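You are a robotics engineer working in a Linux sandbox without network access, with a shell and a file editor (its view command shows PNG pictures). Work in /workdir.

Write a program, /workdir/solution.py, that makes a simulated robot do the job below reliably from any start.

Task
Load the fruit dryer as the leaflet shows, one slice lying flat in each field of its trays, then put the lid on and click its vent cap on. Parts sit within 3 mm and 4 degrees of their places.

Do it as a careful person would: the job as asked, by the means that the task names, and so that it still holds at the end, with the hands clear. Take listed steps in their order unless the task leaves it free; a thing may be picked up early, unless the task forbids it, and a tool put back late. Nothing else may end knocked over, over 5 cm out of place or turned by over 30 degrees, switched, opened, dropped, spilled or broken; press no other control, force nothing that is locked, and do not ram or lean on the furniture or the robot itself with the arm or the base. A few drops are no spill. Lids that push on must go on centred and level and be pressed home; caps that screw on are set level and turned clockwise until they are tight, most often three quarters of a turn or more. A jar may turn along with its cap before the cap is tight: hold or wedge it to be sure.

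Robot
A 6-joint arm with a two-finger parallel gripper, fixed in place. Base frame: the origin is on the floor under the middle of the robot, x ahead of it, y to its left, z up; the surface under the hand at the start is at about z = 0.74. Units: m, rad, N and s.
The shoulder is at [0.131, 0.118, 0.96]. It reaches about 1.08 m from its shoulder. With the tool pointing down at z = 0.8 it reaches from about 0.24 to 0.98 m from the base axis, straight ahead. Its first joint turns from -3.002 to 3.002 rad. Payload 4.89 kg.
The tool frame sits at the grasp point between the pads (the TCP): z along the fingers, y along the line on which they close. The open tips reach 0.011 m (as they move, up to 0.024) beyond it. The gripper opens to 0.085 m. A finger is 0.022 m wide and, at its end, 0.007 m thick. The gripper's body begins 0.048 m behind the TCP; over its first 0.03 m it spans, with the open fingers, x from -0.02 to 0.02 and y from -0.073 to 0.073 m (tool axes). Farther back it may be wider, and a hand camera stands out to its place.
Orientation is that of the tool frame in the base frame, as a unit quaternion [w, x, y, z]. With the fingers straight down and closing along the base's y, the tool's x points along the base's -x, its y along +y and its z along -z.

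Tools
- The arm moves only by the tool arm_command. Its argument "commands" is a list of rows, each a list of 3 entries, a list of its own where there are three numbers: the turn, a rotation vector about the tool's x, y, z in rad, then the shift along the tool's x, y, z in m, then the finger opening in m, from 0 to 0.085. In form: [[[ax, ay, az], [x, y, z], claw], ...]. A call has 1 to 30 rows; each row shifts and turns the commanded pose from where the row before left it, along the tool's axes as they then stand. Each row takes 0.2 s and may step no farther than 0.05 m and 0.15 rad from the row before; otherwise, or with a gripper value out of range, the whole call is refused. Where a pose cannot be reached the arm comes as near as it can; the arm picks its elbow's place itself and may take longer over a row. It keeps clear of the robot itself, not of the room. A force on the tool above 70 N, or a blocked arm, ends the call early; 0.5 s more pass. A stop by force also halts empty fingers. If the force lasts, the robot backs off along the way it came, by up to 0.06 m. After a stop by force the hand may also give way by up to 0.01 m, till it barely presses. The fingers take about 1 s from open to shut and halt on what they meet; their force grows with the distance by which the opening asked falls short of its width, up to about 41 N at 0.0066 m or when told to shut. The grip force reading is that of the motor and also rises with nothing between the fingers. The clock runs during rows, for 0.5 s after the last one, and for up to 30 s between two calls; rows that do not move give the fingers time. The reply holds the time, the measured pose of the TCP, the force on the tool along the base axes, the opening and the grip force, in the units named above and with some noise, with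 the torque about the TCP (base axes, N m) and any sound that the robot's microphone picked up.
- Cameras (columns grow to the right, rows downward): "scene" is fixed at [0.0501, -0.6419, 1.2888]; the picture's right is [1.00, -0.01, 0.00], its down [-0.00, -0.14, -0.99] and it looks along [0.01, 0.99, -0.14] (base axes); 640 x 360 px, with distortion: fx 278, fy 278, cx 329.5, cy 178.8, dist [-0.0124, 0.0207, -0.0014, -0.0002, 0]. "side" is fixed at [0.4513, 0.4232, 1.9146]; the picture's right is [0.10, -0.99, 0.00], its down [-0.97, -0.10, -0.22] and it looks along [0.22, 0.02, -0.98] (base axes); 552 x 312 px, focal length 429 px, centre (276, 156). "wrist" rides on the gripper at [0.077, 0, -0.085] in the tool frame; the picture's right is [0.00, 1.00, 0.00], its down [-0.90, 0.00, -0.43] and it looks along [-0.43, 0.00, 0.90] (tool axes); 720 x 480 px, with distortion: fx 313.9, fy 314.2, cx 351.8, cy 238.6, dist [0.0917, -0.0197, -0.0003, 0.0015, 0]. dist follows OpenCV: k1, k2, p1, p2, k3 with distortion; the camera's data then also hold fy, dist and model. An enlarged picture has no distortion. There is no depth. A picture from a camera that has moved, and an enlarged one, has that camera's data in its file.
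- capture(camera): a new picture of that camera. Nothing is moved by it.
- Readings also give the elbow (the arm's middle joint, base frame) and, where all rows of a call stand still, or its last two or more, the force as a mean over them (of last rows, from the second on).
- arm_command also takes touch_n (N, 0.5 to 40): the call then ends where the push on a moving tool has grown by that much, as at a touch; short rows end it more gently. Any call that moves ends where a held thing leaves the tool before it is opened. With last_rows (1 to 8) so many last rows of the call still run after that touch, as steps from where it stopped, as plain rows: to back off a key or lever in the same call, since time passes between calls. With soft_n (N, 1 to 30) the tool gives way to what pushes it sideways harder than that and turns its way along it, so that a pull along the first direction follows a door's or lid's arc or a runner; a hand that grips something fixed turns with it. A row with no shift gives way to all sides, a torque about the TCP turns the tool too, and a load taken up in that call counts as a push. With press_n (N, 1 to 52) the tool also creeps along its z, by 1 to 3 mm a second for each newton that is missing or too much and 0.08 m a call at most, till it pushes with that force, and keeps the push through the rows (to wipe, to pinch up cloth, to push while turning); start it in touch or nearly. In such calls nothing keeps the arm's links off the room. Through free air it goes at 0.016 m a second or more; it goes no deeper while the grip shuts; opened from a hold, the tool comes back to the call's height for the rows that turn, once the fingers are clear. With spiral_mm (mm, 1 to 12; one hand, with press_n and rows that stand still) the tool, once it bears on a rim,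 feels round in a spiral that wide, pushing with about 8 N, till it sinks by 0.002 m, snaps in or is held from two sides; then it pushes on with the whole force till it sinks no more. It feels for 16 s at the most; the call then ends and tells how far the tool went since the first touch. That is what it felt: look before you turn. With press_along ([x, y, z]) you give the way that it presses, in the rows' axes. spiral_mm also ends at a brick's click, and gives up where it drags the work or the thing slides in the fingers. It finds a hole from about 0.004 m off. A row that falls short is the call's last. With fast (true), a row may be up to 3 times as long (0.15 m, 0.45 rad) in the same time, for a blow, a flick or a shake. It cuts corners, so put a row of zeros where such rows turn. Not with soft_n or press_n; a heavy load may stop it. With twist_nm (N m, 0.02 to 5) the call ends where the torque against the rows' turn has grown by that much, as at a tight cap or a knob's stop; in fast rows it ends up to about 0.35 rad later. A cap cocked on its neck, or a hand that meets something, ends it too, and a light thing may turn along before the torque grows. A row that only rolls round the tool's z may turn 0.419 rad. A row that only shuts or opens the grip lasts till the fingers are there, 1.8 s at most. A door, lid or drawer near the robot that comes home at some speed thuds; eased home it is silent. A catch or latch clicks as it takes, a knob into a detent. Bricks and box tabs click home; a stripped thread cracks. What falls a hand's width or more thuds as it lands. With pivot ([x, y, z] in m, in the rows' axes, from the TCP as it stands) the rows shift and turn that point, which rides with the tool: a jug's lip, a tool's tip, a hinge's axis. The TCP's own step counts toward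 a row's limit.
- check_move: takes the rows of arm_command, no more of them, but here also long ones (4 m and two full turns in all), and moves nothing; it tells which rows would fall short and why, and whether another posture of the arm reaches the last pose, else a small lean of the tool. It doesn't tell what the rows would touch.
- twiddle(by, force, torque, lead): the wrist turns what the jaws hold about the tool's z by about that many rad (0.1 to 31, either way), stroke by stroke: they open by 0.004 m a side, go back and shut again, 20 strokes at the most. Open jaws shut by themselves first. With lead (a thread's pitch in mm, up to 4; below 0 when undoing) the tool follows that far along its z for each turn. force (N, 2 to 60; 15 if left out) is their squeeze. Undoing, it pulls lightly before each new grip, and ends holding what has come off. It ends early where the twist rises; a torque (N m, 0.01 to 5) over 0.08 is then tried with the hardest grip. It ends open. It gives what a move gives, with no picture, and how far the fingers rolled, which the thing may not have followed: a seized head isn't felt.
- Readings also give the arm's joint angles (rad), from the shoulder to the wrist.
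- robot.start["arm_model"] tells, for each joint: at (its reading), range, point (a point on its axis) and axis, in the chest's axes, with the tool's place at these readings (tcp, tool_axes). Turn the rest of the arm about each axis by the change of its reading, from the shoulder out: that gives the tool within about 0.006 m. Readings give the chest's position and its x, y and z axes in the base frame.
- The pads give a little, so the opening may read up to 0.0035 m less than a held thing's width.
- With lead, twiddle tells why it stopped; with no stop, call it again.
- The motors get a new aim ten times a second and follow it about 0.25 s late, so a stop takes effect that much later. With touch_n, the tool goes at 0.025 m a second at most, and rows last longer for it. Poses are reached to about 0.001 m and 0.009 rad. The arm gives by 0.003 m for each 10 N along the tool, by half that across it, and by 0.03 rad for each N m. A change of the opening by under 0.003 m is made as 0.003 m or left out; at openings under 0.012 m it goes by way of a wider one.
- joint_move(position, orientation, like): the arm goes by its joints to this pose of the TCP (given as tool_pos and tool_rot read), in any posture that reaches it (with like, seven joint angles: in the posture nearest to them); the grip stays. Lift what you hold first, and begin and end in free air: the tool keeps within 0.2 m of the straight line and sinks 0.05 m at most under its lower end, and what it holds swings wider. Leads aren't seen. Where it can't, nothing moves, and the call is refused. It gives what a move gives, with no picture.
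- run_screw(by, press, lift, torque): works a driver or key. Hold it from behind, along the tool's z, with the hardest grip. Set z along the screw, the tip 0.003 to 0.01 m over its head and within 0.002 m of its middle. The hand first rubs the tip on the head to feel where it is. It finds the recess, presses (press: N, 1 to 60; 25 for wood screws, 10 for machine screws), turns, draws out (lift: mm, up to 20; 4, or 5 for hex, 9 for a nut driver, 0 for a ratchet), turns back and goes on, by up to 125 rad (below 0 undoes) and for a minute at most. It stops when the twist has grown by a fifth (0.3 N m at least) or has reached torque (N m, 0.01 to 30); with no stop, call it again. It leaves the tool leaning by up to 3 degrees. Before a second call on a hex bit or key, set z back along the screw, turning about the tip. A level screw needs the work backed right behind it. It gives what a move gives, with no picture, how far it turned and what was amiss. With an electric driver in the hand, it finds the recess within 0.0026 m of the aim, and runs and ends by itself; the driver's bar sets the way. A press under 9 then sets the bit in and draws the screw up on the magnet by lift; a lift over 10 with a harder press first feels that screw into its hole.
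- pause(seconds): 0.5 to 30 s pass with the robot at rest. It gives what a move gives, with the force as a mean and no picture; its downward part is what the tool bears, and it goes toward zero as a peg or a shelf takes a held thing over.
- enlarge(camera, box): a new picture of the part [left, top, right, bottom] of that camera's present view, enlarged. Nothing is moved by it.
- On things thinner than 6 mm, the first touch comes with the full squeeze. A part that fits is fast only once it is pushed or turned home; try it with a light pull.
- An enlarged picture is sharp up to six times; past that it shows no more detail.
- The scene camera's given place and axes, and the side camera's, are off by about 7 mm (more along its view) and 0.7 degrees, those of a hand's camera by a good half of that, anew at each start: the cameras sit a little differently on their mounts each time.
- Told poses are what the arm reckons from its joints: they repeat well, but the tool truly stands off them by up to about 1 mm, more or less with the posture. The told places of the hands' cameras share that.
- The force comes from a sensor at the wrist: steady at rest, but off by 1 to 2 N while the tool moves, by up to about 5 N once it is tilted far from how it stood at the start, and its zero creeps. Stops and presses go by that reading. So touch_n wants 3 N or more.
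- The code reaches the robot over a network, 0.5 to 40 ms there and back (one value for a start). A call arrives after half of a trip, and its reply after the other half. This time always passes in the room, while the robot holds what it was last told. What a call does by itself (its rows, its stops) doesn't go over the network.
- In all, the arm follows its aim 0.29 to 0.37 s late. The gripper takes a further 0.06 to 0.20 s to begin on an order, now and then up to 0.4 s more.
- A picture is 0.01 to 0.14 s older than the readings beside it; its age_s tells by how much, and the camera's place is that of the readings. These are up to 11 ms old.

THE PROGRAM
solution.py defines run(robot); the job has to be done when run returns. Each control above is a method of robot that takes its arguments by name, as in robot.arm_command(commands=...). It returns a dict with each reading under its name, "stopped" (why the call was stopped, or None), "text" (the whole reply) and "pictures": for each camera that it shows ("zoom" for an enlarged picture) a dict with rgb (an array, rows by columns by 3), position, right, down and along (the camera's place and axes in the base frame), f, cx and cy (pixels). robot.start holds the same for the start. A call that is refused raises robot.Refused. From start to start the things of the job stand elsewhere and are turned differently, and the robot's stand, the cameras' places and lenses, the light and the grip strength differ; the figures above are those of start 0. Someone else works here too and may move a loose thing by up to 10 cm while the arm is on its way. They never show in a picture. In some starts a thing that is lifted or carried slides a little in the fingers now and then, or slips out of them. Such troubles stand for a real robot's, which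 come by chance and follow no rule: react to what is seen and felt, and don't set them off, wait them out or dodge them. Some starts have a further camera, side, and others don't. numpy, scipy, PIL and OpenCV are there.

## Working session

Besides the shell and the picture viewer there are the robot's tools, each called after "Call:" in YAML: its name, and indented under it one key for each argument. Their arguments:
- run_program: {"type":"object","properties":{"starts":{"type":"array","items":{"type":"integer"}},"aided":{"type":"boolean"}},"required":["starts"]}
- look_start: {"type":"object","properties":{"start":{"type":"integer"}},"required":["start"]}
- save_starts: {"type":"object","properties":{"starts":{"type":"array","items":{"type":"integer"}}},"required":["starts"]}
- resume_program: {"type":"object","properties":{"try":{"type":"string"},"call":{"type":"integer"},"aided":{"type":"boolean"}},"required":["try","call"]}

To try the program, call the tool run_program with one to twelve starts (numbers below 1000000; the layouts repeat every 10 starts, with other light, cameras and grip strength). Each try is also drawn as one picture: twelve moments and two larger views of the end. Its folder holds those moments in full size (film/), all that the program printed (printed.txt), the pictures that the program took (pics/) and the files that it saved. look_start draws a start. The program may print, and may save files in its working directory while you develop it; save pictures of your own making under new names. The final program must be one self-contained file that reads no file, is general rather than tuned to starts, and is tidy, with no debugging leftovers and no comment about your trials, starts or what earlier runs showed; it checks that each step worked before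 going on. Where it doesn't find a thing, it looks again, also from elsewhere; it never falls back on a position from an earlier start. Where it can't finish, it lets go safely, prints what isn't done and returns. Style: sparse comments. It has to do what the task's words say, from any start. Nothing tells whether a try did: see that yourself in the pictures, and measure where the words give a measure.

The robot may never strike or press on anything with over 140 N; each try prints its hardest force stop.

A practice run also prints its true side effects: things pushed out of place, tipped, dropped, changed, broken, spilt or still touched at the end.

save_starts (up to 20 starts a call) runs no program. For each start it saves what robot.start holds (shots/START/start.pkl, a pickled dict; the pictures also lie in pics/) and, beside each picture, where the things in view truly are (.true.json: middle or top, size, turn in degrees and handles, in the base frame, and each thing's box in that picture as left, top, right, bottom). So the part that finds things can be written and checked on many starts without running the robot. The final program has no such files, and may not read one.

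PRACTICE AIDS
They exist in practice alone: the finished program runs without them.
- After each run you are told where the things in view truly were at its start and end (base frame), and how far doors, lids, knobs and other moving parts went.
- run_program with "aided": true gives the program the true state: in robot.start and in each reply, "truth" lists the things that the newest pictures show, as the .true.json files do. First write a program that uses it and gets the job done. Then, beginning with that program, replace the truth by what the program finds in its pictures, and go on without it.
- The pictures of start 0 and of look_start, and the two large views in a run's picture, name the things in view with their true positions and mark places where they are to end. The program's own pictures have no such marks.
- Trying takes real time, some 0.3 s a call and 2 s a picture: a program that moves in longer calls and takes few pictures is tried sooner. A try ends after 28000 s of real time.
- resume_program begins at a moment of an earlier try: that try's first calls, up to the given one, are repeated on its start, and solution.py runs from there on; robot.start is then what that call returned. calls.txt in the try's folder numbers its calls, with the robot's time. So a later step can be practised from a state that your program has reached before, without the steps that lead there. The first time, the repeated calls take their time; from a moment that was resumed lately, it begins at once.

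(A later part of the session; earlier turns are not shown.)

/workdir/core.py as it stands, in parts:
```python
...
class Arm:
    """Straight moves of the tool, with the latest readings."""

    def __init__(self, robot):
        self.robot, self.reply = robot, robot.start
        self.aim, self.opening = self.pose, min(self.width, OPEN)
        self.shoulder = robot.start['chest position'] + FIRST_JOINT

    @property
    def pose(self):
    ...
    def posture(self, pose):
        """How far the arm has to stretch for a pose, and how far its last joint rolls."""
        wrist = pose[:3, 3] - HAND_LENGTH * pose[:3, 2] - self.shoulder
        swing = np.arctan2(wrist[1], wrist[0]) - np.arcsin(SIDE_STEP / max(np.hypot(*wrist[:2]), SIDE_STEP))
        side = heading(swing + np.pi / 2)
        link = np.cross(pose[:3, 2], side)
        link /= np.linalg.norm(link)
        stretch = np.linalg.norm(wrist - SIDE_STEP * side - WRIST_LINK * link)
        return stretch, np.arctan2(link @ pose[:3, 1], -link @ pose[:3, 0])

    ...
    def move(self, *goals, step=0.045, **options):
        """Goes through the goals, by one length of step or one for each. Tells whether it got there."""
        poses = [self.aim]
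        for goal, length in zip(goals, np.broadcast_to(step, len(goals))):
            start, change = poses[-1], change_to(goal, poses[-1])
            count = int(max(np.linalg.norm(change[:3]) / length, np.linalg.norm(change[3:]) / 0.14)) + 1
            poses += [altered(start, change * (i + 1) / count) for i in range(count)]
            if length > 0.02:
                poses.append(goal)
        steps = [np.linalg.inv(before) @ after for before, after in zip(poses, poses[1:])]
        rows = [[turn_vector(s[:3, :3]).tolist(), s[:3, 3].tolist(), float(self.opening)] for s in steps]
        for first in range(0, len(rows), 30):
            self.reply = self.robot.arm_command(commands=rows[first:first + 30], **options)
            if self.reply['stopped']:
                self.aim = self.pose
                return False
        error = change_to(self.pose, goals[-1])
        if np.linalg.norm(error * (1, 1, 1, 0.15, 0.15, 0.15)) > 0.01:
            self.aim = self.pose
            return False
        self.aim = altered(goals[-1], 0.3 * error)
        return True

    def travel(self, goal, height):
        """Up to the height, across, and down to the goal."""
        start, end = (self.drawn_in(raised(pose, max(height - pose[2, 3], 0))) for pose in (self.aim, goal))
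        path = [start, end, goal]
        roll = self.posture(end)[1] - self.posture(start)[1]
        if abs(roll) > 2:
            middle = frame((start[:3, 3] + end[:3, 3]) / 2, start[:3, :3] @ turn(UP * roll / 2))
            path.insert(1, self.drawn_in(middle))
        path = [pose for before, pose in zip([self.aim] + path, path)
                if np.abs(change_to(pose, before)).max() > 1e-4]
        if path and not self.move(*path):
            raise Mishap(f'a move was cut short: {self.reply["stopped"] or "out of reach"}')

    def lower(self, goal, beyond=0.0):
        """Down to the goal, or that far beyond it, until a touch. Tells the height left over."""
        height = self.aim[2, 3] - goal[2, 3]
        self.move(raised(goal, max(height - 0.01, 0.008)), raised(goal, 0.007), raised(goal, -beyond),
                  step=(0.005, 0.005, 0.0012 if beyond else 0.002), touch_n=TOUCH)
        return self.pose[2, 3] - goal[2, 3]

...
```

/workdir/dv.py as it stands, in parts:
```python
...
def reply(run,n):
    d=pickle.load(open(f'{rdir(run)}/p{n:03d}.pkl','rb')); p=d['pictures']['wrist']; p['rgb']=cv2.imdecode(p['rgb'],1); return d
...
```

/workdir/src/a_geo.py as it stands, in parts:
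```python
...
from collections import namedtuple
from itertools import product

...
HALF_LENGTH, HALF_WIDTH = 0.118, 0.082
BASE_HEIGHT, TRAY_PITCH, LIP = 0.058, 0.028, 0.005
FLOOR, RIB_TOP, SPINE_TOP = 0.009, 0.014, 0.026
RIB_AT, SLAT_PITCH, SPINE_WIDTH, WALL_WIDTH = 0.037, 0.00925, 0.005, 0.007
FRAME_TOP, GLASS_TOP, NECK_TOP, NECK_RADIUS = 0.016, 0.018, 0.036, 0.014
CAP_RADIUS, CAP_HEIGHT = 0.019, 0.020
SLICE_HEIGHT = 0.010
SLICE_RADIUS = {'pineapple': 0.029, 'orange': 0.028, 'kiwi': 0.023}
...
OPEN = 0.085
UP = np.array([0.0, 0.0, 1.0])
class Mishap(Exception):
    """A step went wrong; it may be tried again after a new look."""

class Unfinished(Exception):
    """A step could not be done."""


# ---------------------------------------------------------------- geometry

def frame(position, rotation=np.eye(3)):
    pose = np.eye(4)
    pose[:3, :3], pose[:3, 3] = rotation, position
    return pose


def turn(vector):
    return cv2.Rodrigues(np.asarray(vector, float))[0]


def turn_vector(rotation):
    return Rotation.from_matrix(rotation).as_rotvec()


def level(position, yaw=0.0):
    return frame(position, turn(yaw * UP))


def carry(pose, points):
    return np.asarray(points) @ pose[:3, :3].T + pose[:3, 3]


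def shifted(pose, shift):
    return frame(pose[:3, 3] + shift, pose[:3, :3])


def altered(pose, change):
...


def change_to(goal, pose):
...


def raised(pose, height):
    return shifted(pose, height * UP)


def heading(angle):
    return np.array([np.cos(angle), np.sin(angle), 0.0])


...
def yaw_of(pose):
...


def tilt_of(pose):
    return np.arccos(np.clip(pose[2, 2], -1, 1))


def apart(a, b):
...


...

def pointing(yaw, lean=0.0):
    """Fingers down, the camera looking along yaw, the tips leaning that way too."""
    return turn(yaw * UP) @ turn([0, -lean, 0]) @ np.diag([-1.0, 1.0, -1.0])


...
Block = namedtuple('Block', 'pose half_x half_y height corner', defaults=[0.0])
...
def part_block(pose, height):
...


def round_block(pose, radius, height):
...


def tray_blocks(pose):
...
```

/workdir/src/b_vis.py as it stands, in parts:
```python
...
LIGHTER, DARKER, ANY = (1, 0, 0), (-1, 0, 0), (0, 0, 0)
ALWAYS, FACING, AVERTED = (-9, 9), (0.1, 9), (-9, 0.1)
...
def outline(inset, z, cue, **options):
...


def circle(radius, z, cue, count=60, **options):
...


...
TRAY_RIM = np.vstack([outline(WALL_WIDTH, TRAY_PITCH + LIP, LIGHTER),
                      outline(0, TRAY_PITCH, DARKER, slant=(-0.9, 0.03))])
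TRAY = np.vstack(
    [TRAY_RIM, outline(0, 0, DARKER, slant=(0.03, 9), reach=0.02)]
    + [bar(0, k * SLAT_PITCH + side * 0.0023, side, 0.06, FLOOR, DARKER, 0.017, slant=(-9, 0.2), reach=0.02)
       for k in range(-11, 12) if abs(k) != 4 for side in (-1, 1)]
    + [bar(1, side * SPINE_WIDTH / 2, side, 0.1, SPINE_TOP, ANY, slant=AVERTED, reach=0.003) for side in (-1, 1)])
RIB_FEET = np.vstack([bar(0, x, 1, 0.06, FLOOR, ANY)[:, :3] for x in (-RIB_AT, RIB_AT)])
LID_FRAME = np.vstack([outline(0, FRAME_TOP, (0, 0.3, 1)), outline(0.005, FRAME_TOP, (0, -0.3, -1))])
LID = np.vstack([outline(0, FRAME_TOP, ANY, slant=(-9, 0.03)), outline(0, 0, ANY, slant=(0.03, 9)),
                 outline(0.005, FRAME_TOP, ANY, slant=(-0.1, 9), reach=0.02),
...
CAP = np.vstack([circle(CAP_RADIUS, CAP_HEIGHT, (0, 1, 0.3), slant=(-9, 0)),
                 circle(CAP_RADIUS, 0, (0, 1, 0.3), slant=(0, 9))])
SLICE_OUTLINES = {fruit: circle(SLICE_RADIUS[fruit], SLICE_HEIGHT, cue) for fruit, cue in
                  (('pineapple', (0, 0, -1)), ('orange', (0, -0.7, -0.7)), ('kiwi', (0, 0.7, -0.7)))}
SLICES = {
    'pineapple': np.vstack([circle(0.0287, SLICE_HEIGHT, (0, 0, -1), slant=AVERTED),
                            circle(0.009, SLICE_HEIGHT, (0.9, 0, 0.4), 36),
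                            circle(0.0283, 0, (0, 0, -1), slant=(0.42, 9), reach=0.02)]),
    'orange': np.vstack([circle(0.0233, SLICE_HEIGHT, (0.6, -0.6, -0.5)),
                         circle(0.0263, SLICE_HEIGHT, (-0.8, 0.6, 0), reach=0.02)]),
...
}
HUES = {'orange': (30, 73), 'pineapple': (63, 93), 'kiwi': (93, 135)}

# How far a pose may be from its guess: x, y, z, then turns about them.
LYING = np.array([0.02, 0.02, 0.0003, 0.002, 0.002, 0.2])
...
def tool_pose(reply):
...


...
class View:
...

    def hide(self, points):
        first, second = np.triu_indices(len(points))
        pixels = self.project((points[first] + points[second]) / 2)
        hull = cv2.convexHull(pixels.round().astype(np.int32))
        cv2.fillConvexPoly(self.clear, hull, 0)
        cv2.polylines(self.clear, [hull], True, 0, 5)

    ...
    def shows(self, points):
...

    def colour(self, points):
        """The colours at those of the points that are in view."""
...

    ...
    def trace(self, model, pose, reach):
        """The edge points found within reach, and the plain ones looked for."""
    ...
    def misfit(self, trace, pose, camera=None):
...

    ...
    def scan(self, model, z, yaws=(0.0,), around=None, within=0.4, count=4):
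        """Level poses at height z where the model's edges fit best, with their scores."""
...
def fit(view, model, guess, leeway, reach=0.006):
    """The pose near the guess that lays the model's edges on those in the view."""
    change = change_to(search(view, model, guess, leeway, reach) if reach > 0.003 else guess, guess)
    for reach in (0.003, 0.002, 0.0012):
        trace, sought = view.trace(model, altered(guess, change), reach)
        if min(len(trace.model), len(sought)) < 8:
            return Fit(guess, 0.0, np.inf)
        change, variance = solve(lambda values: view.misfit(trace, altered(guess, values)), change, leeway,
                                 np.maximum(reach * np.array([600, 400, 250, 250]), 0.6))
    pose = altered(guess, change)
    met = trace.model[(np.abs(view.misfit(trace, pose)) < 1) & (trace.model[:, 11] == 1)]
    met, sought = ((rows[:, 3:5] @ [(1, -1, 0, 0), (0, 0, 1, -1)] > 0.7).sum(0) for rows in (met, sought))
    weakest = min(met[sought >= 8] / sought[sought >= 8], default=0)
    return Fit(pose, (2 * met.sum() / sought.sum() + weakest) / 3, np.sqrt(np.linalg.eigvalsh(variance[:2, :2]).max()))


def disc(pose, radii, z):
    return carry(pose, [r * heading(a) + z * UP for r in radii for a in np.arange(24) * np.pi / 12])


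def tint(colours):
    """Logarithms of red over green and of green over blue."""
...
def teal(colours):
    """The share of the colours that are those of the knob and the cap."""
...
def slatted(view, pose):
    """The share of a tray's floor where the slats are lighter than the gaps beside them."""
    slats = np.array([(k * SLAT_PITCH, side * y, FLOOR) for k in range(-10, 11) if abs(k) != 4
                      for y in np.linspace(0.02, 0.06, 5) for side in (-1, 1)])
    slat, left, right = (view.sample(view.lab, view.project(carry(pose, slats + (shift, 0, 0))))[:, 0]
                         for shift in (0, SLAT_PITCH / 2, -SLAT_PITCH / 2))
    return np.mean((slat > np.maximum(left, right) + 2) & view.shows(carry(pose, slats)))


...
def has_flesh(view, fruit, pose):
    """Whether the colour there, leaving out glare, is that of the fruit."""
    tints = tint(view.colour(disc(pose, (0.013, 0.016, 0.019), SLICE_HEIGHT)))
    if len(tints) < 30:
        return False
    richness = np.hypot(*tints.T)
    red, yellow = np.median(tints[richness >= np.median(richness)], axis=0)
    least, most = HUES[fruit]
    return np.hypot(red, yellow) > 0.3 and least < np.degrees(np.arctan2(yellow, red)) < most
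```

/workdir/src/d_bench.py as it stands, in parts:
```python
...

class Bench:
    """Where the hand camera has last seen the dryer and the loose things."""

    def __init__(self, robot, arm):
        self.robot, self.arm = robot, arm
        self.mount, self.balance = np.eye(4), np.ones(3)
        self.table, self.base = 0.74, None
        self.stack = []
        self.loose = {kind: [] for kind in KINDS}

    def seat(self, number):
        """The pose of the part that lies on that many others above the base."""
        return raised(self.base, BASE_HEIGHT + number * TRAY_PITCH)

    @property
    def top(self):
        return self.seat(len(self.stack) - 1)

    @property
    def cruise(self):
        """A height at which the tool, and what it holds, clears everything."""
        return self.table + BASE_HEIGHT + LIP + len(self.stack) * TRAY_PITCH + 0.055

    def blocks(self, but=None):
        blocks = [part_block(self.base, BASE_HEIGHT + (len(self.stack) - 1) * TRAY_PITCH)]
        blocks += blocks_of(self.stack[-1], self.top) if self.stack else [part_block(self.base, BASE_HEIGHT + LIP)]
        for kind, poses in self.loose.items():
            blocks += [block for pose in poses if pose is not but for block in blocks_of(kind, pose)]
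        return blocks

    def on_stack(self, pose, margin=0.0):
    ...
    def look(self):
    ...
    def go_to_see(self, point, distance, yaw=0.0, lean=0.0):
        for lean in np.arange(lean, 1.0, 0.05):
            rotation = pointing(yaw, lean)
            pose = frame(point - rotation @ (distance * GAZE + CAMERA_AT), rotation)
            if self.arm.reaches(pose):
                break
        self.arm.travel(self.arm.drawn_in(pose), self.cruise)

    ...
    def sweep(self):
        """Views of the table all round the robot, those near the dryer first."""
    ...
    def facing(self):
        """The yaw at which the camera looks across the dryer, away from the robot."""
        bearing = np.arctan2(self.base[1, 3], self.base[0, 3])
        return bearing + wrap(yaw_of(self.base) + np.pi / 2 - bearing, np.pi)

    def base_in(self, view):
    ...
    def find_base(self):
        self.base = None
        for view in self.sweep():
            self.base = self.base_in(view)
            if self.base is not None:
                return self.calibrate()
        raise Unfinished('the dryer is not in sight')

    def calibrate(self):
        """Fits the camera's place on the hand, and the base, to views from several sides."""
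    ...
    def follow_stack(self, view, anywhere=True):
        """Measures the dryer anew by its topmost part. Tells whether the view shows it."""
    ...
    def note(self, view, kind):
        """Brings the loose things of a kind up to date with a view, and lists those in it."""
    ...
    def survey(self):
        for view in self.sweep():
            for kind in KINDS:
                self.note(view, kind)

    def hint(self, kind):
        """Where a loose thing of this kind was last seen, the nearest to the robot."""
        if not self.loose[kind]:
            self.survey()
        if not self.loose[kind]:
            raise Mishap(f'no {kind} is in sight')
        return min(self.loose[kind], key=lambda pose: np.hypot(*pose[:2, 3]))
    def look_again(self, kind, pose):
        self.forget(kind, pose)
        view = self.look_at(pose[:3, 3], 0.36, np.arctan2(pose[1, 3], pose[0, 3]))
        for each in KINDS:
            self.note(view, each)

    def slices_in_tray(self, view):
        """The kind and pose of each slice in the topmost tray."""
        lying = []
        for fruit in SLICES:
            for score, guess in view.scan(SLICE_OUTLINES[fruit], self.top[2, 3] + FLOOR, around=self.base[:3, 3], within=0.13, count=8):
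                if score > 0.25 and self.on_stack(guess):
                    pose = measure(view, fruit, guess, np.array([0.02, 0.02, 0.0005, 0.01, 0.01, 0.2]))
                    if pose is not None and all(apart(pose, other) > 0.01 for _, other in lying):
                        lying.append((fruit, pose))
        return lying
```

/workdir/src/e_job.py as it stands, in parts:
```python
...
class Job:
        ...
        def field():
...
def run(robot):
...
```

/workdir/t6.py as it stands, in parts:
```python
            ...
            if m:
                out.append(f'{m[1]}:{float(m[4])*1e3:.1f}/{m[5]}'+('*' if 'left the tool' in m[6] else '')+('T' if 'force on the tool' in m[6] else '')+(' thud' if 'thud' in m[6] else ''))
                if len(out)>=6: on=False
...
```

View /workdir/v/a.png

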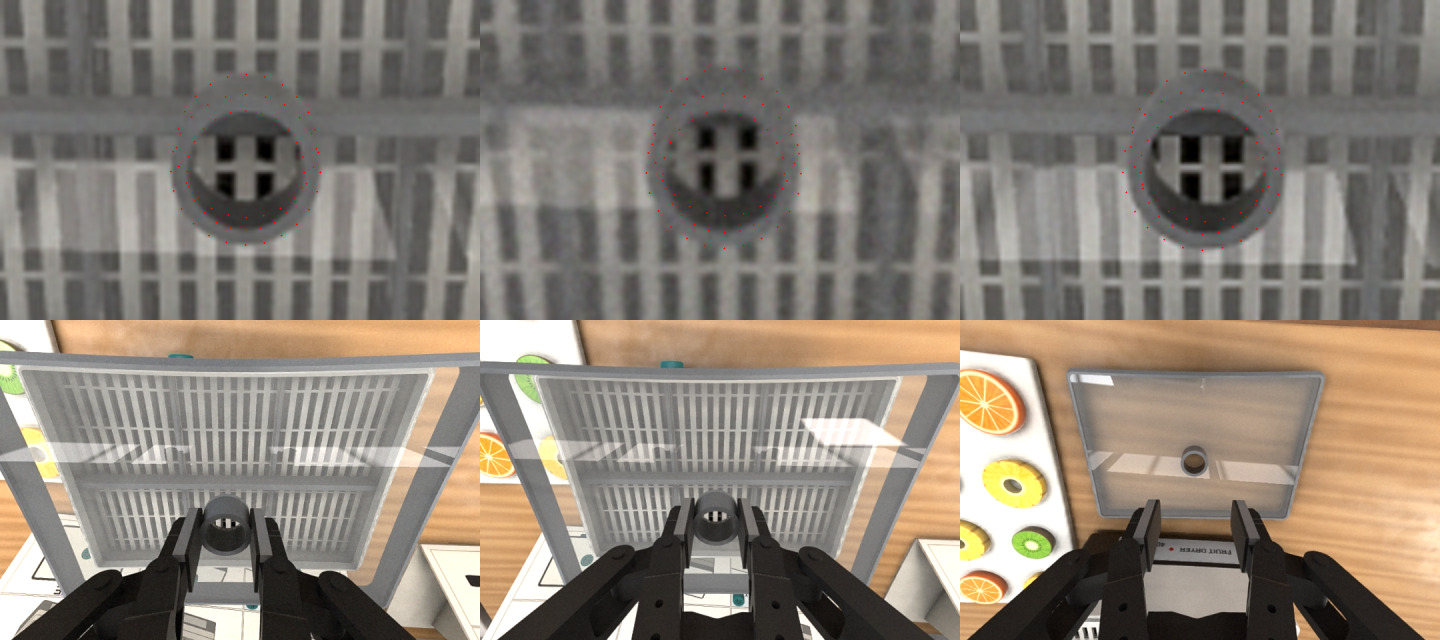

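```bash
cd /workdir && cp -r src src_v1 && python - <<'E'
s=open('src/a_geo.py').read()
s=s.replace("from itertools import product","from copy import copy\nfrom itertools import groupby, product")
s=s.replace("FRAME_TOP, GLASS_TOP, NECK_TOP, NECK_RADIUS = 0.016, 0.018, 0.036, 0.014","FRAME_TOP, GLASS_TOP, NECK_TOP, NECK_RADIUS, NECK_BORE = 0.016, 0.018, 0.036, 0.014, 0.011")
s=s.replace('''class Unfinished(Exception):
    """A step could not be done."""


''','')
s=s.replace('''def shifted(pose, shift):''','''def carry_all(poses, points):
    return np.einsum('nij,mj->nmi', poses[:, :3, :3], points, optimize=True) + poses[:, None, :3, 3]


def shifted(pose, shift):''')
s=s.replace('''def heading(angle):''','''def at_height(pose, z):
    return raised(pose, z - pose[2, 3])


def heading(angle):''')
s=s.replace('''def tilt_of(pose):''','''def bearing_of(pose):
    return np.arctan2(pose[1, 3], pose[0, 3])


def tilt_of(pose):''')
s=s.replace('''def pointing(yaw, lean=0.0):''','''def rings(radii, heights, count=24):
    return np.array([r * heading(a) + z * UP for z in heights for r in radii
                     for a in np.arange(count) * 2 * np.pi / count])


def pointing(yaw, lean=0.0):''')
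s=s.rstrip()+'''


def top_of(block):
    return block.pose[2, 3] + block.height


class Relief:
    """A map of the heights of the table and of the blocks on it, each widened by a margin."""

    CELL, CELLS = 0.002, 1500

    def __init__(self, table, blocks, margin=0.0):
        self.map = np.full((self.CELLS, self.CELLS), table, np.float32)
        ways = rings([1.0], [0.0], 32) @ turn(0.1 * UP)
        for block in sorted(blocks, key=top_of):
            corners = np.sign(ways) * (block.half_x - block.corner, block.half_y - block.corner, 0)
            rim = carry(block.pose, corners + (block.corner + margin) * ways)
            cv2.fillConvexPoly(self.map, self.cells(rim), float(top_of(block)))

    def cells(self, points):
        return np.clip(points[..., :2] / self.CELL + self.CELLS / 2 + 0.5, 0, self.CELLS - 1).astype(np.int32)

    def depth(self, points):
        """How far the points lie under the surface."""
        cells = self.cells(points)
        return self.map[cells[..., 1], cells[..., 0]] - points[..., 2]

    def hides(self, points, eye):
        sight = (eye - points) / np.maximum(eye[2] - points[..., 2:], 0.1)
        return np.any([self.depth(points + rise * sight) > 0 for rise in (0.012, 0.03, 0.06)], axis=0)


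'''
open('src/a_geo.py','w').write(s)

s=open('src/b_vis.py').read()
s=s.replace('''LID = np.vstack([outline(0, FRAME_TOP, ANY''','''NECK = np.vstack([circle(NECK_BORE, NECK_TOP, LIGHTER, 90, slant=AVERTED),
                  circle(NECK_BORE, NECK_TOP, ANY, 45, slant=FACING, reach=0.02),
                  circle(NECK_RADIUS, NECK_TOP, ANY, 45, slant=AVERTED, reach=0.003)])
LID = np.vstack([NECK, outline(0, FRAME_TOP, ANY''')
s=s.replace('''HUES = {'orange': (30, 73), 'pineapple': (63, 93), 'kiwi': (93, 135)}
''','''# The least and the greatest hue, and the least richness, of a tint.
COLOURS = {'orange': (30, 73, 0.55), 'pineapple': (63, 93, 0.3), 'kiwi': (93, 135, 0.3), 'cap': (140, 220, 0.35)}
''')
s=s.replace('''    def hide(self, points):''','''    def coloured(self, kind):
        """Where the picture has the colour of a fruit or of the cap."""
        red, yellow = np.moveaxis(tint(cv2.GaussianBlur(self.rgb, (0, 0), 1)), -1, 0)
        least, most, richness = COLOURS[kind]
        hue = np.degrees(np.arctan2(yellow, red)) % 360
        return (hue > least) & (hue < most) & (np.hypot(red, yellow) > richness)

    def without_fruit(self):
        flesh = np.any([self.coloured(fruit) for fruit in SLICES], axis=0).astype(np.uint8)
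        flesh = cv2.morphologyEx(flesh, cv2.MORPH_OPEN, np.ones((7, 7)))
        view = copy(self)
        view.clear = self.clear * (1 - cv2.dilate(flesh, np.ones((7, 7))))
        return view

    def hide(self, points):''')
s=s.replace('''    met = trace.model[(np.abs(view.misfit(trace, pose)) < 1) & (trace.model[:, 11] == 1)]
''','''    distance = np.linalg.norm(carry(pose, trace.model[:, :3]) - view.pose[:3, 3], axis=1)
    close = np.abs(view.misfit(trace, pose)) < np.maximum(1, 0.0006 * view.focal[0] / distance)
    met = trace.model[close & (trace.model[:, 11] == 1)]
''')
s=s.replace('''def disc(pose, radii, z):
    return carry(pose, [r * heading(a) + z * UP for r in radii for a in np.arange(24) * np.pi / 12])


''','')
s=s.replace('''    return np.mean((slat > np.maximum(left, right) + 2) & view.shows(carry(pose, slats)))''','''    shown = view.shows(carry(pose, slats))
    return (shown & (slat > np.maximum(left, right) + 2)).sum() / max(shown.sum(), 100)''')
s=s.replace("view.colour(disc(pose, (0.013, 0.016, 0.019), SLICE_HEIGHT))","view.colour(carry(pose, rings((0.013, 0.016, 0.019), [SLICE_HEIGHT])))")
s=s.replace("least, most = HUES[fruit]","least, most, _ = COLOURS[fruit]")
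open('src/b_vis.py','w').write(s)
E
cat > src/c_arm.py <<'E'
# ---------------------------------------------------------------- the arm

FIRST_JOINT = np.array([0.06, 0.0, 0.0])
SIDE_STEP, ARM_LENGTH, WRIST_LINK, HAND_LENGTH = 0.1333, 0.805, 0.0997, 0.2422
ROLL_LIMIT = 2.98
TOUCH = 4.0


class Arm:
    """Straight moves of the tool, with the latest readings."""

    def __init__(self, robot):
        self.robot, self.reply = robot, robot.start
        self.aim, self.opening = self.pose, min(self.width, OPEN)
        self.shoulder = robot.start['chest position'] + FIRST_JOINT

    @property
    def pose(self):
        return tool_pose(self.reply)

    @property
    def width(self):
        return self.reply['width']

    @property
    def felt_slip(self):
        return 'left the tool' in (self.reply['stopped'] or '')

    def posture(self, pose):
        """How far the arm has to stretch for a pose, and how far its last joint rolls."""
        wrist = pose[:3, 3] - HAND_LENGTH * pose[:3, 2] - self.shoulder
        swing = np.arctan2(wrist[1], wrist[0]) - np.arcsin(SIDE_STEP / max(np.hypot(*wrist[:2]), SIDE_STEP))
        side = heading(swing + np.pi / 2)
        link = np.cross(pose[:3, 2], side)
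        link /= np.linalg.norm(link)
        stretch = np.linalg.norm(wrist - SIDE_STEP * side - WRIST_LINK * link)
        return stretch, np.arctan2(link @ pose[:3, 1], -link @ pose[:3, 0])

    def reaches(self, *poses):
        return all(0.25 < stretch < ARM_LENGTH and abs(roll) < ROLL_LIMIT
                   for stretch, roll in map(self.posture, poses))

    def drawn_in(self, pose):
        for _ in range(30):
            if self.posture(pose)[0] > ARM_LENGTH:
                pose = shifted(pose, -0.005 * heading(bearing_of(pose)))
        return pose

    def line(self, start, goal, step):
        """The poses after the start up to the goal, rolling the way that the last joint can go."""
        roll = self.posture(goal)[1] - self.posture(start)[1]
        roll = UP * roll * (abs(roll) > 2)
        change = change_to(goal @ frame((0, 0, 0), turn(-roll)), start)
        angle = np.linalg.norm(change[3:]) + np.linalg.norm(roll)
        count = int(max(np.linalg.norm(change[:3]) / step, angle / 0.14)) + 1
        return [altered(start, change * share) @ frame((0, 0, 0), turn(roll * share))
                for share in np.arange(1, count + 1) / count]

    def move(self, *goals, step=0.045, **options):
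        """Goes through the goals, by one length of step or one for each. Tells whether it got there."""
        poses = [self.aim]
        for goal, length in zip(goals, np.broadcast_to(step, len(goals))):
            poses += self.line(poses[-1], goal, length) + [goal] * int(length > 0.02)
        steps = [np.linalg.inv(before) @ after for before, after in zip(poses, poses[1:])]
        rows = [[turn_vector(s[:3, :3]).tolist(), s[:3, 3].tolist(), float(self.opening)] for s in steps]
        for first in range(0, len(rows), 30):
            self.reply = self.robot.arm_command(commands=rows[first:first + 30], **options)
            if self.reply['stopped']:
                self.aim = self.pose
                return False
        error = change_to(self.pose, goals[-1])
        if np.linalg.norm(error * (1, 1, 1, 0.15, 0.15, 0.15)) > 0.01:
            self.aim = self.pose
            return False
        self.aim = altered(goals[-1], 0.3 * error)
        return True

    def travel(self, goal, height):
        """Up to the height, across, and down to the goal."""
        path = [self.drawn_in(at_height(pose, max(height, pose[2, 3]))) for pose in (self.aim, goal)] + [goal]
        path = [pose for before, pose in zip([self.aim] + path, path)
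                if np.abs(change_to(pose, before)).max() > 1e-4]
        if path and not self.move(*path):
            raise Mishap(f'a move was cut short: {self.reply["stopped"] or "out of reach"}')

    def lower(self, goal, beyond=0.0):
        """Down to the goal, or that far beyond it, until a touch. Tells the height left over."""
        height = self.aim[2, 3] - goal[2, 3]
        stages = [(raised(goal, rise), 0.005) for rise in (height - 0.01, 0.007) if 0.007 <= rise < height]
        goals, steps = zip(*stages, (raised(goal, -beyond), 0.0012 if beyond else 0.002))
        self.move(*goals, step=steps, touch_n=TOUCH)
        return self.pose[2, 3] - goal[2, 3]

    def lift(self, height):
        self.move(self.drawn_in(raised(self.aim, height)), step=0.01 if height < 0.05 else 0.02)

    def feel_in(self, force):
        """Presses down, circling, until what the hand holds sinks onto its seat."""
        self.reply = self.robot.arm_command(commands=[[[0, 0, 0], [0, 0, 0], float(self.opening)]] * 3,
                                            press_n=force, press_along=(-self.pose[2, :3]).tolist(), spiral_mm=4)
        self.aim = self.pose

    def grip(self, opening):
        self.opening = opening
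        self.reply = self.robot.arm_command(commands=[[[0, 0, 0], [0, 0, 0], float(opening)]])
        if self.reply['stopped']:
            self.reply = self.robot.pause(seconds=1.0)
            self.aim = self.pose


E
cat > src/d_things.py <<'E'
# ---------------------------------------------------------------- the loose things

# outline: edges to scan for; edges: to fit; floor and contact: the heights that the finger
# tips stay above and that the pads aim at; thickness: between the pads; play: the gap a side.
Kind = namedtuple('Kind', 'outline edges height radius floor contact thickness play')
KINDS = {
    'tray': Kind(TRAY_RIM, TRAY, TRAY_PITCH + LIP, None, FLOOR + 0.0015, 0.019, SPINE_WIDTH, 0.012),
    'lid': Kind(LID_FRAME, LID, GLASS_TOP, None, GLASS_TOP + 0.0005, 0.028, 2 * NECK_RADIUS, 0.009),
    'cap': Kind(CAP, CAP, CAP_HEIGHT, CAP_RADIUS, 0.0, 0.012, 2 * CAP_RADIUS, 0.009),
    **{fruit: Kind(SLICE_OUTLINES[fruit], SLICES[fruit], SLICE_HEIGHT, radius,
                   0.0012, 0.007, 2 * radius - 0.0028, 0.0075)
       for fruit, radius in SLICE_RADIUS.items()},
}


def blocks_of(kind, pose):
    if kind == 'tray':
        return tray_blocks(pose)
    if kind == 'lid':
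        return [part_block(pose, GLASS_TOP), round_block(pose, NECK_RADIUS, NECK_TOP)]
    return [round_block(pose, KINDS[kind].radius, KINDS[kind].height)]


def body_of(kind):
    """Points on those faces of a thing that may come to bear on something."""
    shape = KINDS[kind]
    if shape.radius:
        return np.vstack([rings([shape.radius], (0, shape.height), 16), rings([shape.radius / 2], [0], 6)])
    return np.array(list(product(np.linspace(-1, 1, 9) * (HALF_LENGTH - 0.002),
                                 np.linspace(-1, 1, 7) * (HALF_WIDTH - 0.002), [0])))


def measure(view, kind, guess, leeway, reach=0.006, squeezed=False):
    """The pose of a thing of this kind near the guess, or None if there is none."""
    if KINDS[kind].radius:
        leeway = leeway * (1, 1, 1, 1, 1, 0.001)
    if kind == 'tray':
        view = view.without_fruit()
    fits = [fit(view, KINDS[kind].edges * np.r_[1, narrowed, [1] * 10], guess, leeway, reach)
            for narrowed in ((0.99, 0.96) if squeezed else (1,))]
    found = max(fits, key=lambda each: each.support)
    if kind == 'tray' and found.support > 0.5:
        # The slats repeat, but only two of them carry a dark rib.
        poses = [found.pose @ level((k * SLAT_PITCH, 0, 0)) for k in range(-3, 4)]
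        best = min(poses, key=lambda pose: np.median(np.r_[view.colour(carry(pose, RIB_FEET))[:, 0], 1]))
        other = found if best is poses[3] else fit(view, TRAY, best, leeway, 0.003)
        if other.support > found.support - 0.03:
            found = other
    if kind == 'tray' and found.support > 0.3 and slatted(view, found.pose) > 0.85:
        return found.pose
    if found.support < 0.6 or found.spread > 0.003:
        return None
    if kind in SLICES and not (found.support > 0.68 and has_flesh(view, kind, found.pose)):
        return None
    if kind == 'cap' and teal(view.colour(carry(found.pose, rings((0.012, 0.016), [CAP_HEIGHT])))) < 0.4:
        return None
    return found.pose


E
python - <<'E'
s=open('/workdir/src/d_bench.py').read()
s=s[s.index('class Bench:'):]
head='''# ---------------------------------------------------------------- the table

CAMERA_AT = np.array([0.077, 0.0, -0.085])
GAZE = np.array([-0.2, 0.0, 0.98])
ANY_YAW = np.arange(0, np.pi, 0.05)


'''
s=head+s
s=s.replace('''        self.stack = []
        self.loose = {kind: [] for kind in KINDS}
''','''        self.stack, self.laid, self.board = [], [], []
        self.loose = {kind: [] for kind in KINDS}
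        self.askew = 0.0
''')
s=s.replace('''    @property
    def cruise(self):''','''    def field(self, place):
        return self.top @ level((*place, FLOOR))

    @property
    def cruise(self):''')
s=s.replace('''        for kind, poses in self.loose.items():
            blocks += [block for pose in poses if pose is not but for block in blocks_of(kind, pose)]
        return blocks
''','''        return blocks + self.board + [block for kind, pose in self.things() if pose is not but
                                      for block in blocks_of(kind, pose)]

    def things(self):
        return self.laid + [(kind, pose) for kind, poses in self.loose.items() for pose in poses]

    def relief(self, margin=0.0):
        return Relief(self.table, self.blocks(), margin)
''')
s=s.replace('''            rotation = pointing(yaw, lean)
            pose = frame(point''','''            rotation = pointing(yaw + self.askew, lean)
            pose = frame(point''')
s=s.replace("bearing = np.arctan2(self.base[1, 3], self.base[0, 3])","bearing = bearing_of(self.base)")
s=s.replace('''        self.base = None
        for view in self.sweep():
            self.base = self.base_in(view)
            if self.base is not None:
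                return self.calibrate()
        raise Unfinished('the dryer is not in sight')''','''        self.base = None
        for view in self.sweep():
            self.base = self.base_in(view)
            if self.base is not None:
                return self.calibrate()
        raise Mishap('the dryer is not in sight')''')
s=s.replace('''            for kind in KINDS:
                self.note(view, kind)

''','''            for kind in KINDS:
                self.note(view, kind)
        places = [pose[:3, 3] for fruit in SLICES for pose in self.loose[fruit]]
        if places and not self.board:
            height = np.median(places, axis=0)[2] - self.table
            self.board = [Block(level((x, y, self.table), yaw_of(self.base)), 0.05, 0.05, height, 0.01)
                          for x, y, _ in places]

''')
s=s.replace("np.arctan2(pose[1, 3], pose[0, 3])","bearing_of(pose)")
s=s[:s.index("    def slices_in_tray")]+'''    def note_laid(self, view):
        """Finds the kind and pose of each slice that lies in the topmost tray."""
        self.laid = []
        for fruit in SLICES:
            for score, guess in view.scan(SLICE_OUTLINES[fruit], self.top[2, 3] + FLOOR,
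                                          around=self.base[:3, 3], within=0.13, count=8):
                if score > 0.25 and self.on_stack(guess):
                    pose = measure(view, fruit, guess, LYING)
                    if pose is not None and all(apart(pose, other) > 0.01 for _, other in self.laid):
                        self.laid.append((fruit, pose))

    def views_round(self, pose):
        point = np.r_[pose[:2, 3], self.table + (self.cruise - self.table) * 0.3]
        for distance, yaw, lean in ((0.33, 1.3, 0.3), (0.33, 0, 0.3), (0.33, -1.3, 0.3), (0.33, 0, -0.2)):
            self.go_to_see(point, distance, bearing_of(pose) + yaw, lean)
            yield self.look()

    def find_stray(self, kind, near):
        """The pose, however it is tilted, of a thing that was lost near there."""
        for swept in (False, True, False):
            if not swept:
                views = list(self.views_round(near))
                self.follow_stack(views[-1], anywhere=False)
            found, sure = Hunt(list(self.sweep()) if swept else views, kind, self.things(), self.relief()).run(near)
            if sure and not swept and apart(found, near) < 0.15:
                return found
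            near = found if sure or swept else near
        raise Mishap(f'the {kind} is not in sight')


'''
open('/workdir/src/f_bench.py','w').write(s)
E
rm src/d_bench.py; mv src/e_job.py src/g_job.py; ls src
```

```text
a_geo.py
b_vis.py
c_arm.py
d_things.py
f_bench.py
g_job.py
```

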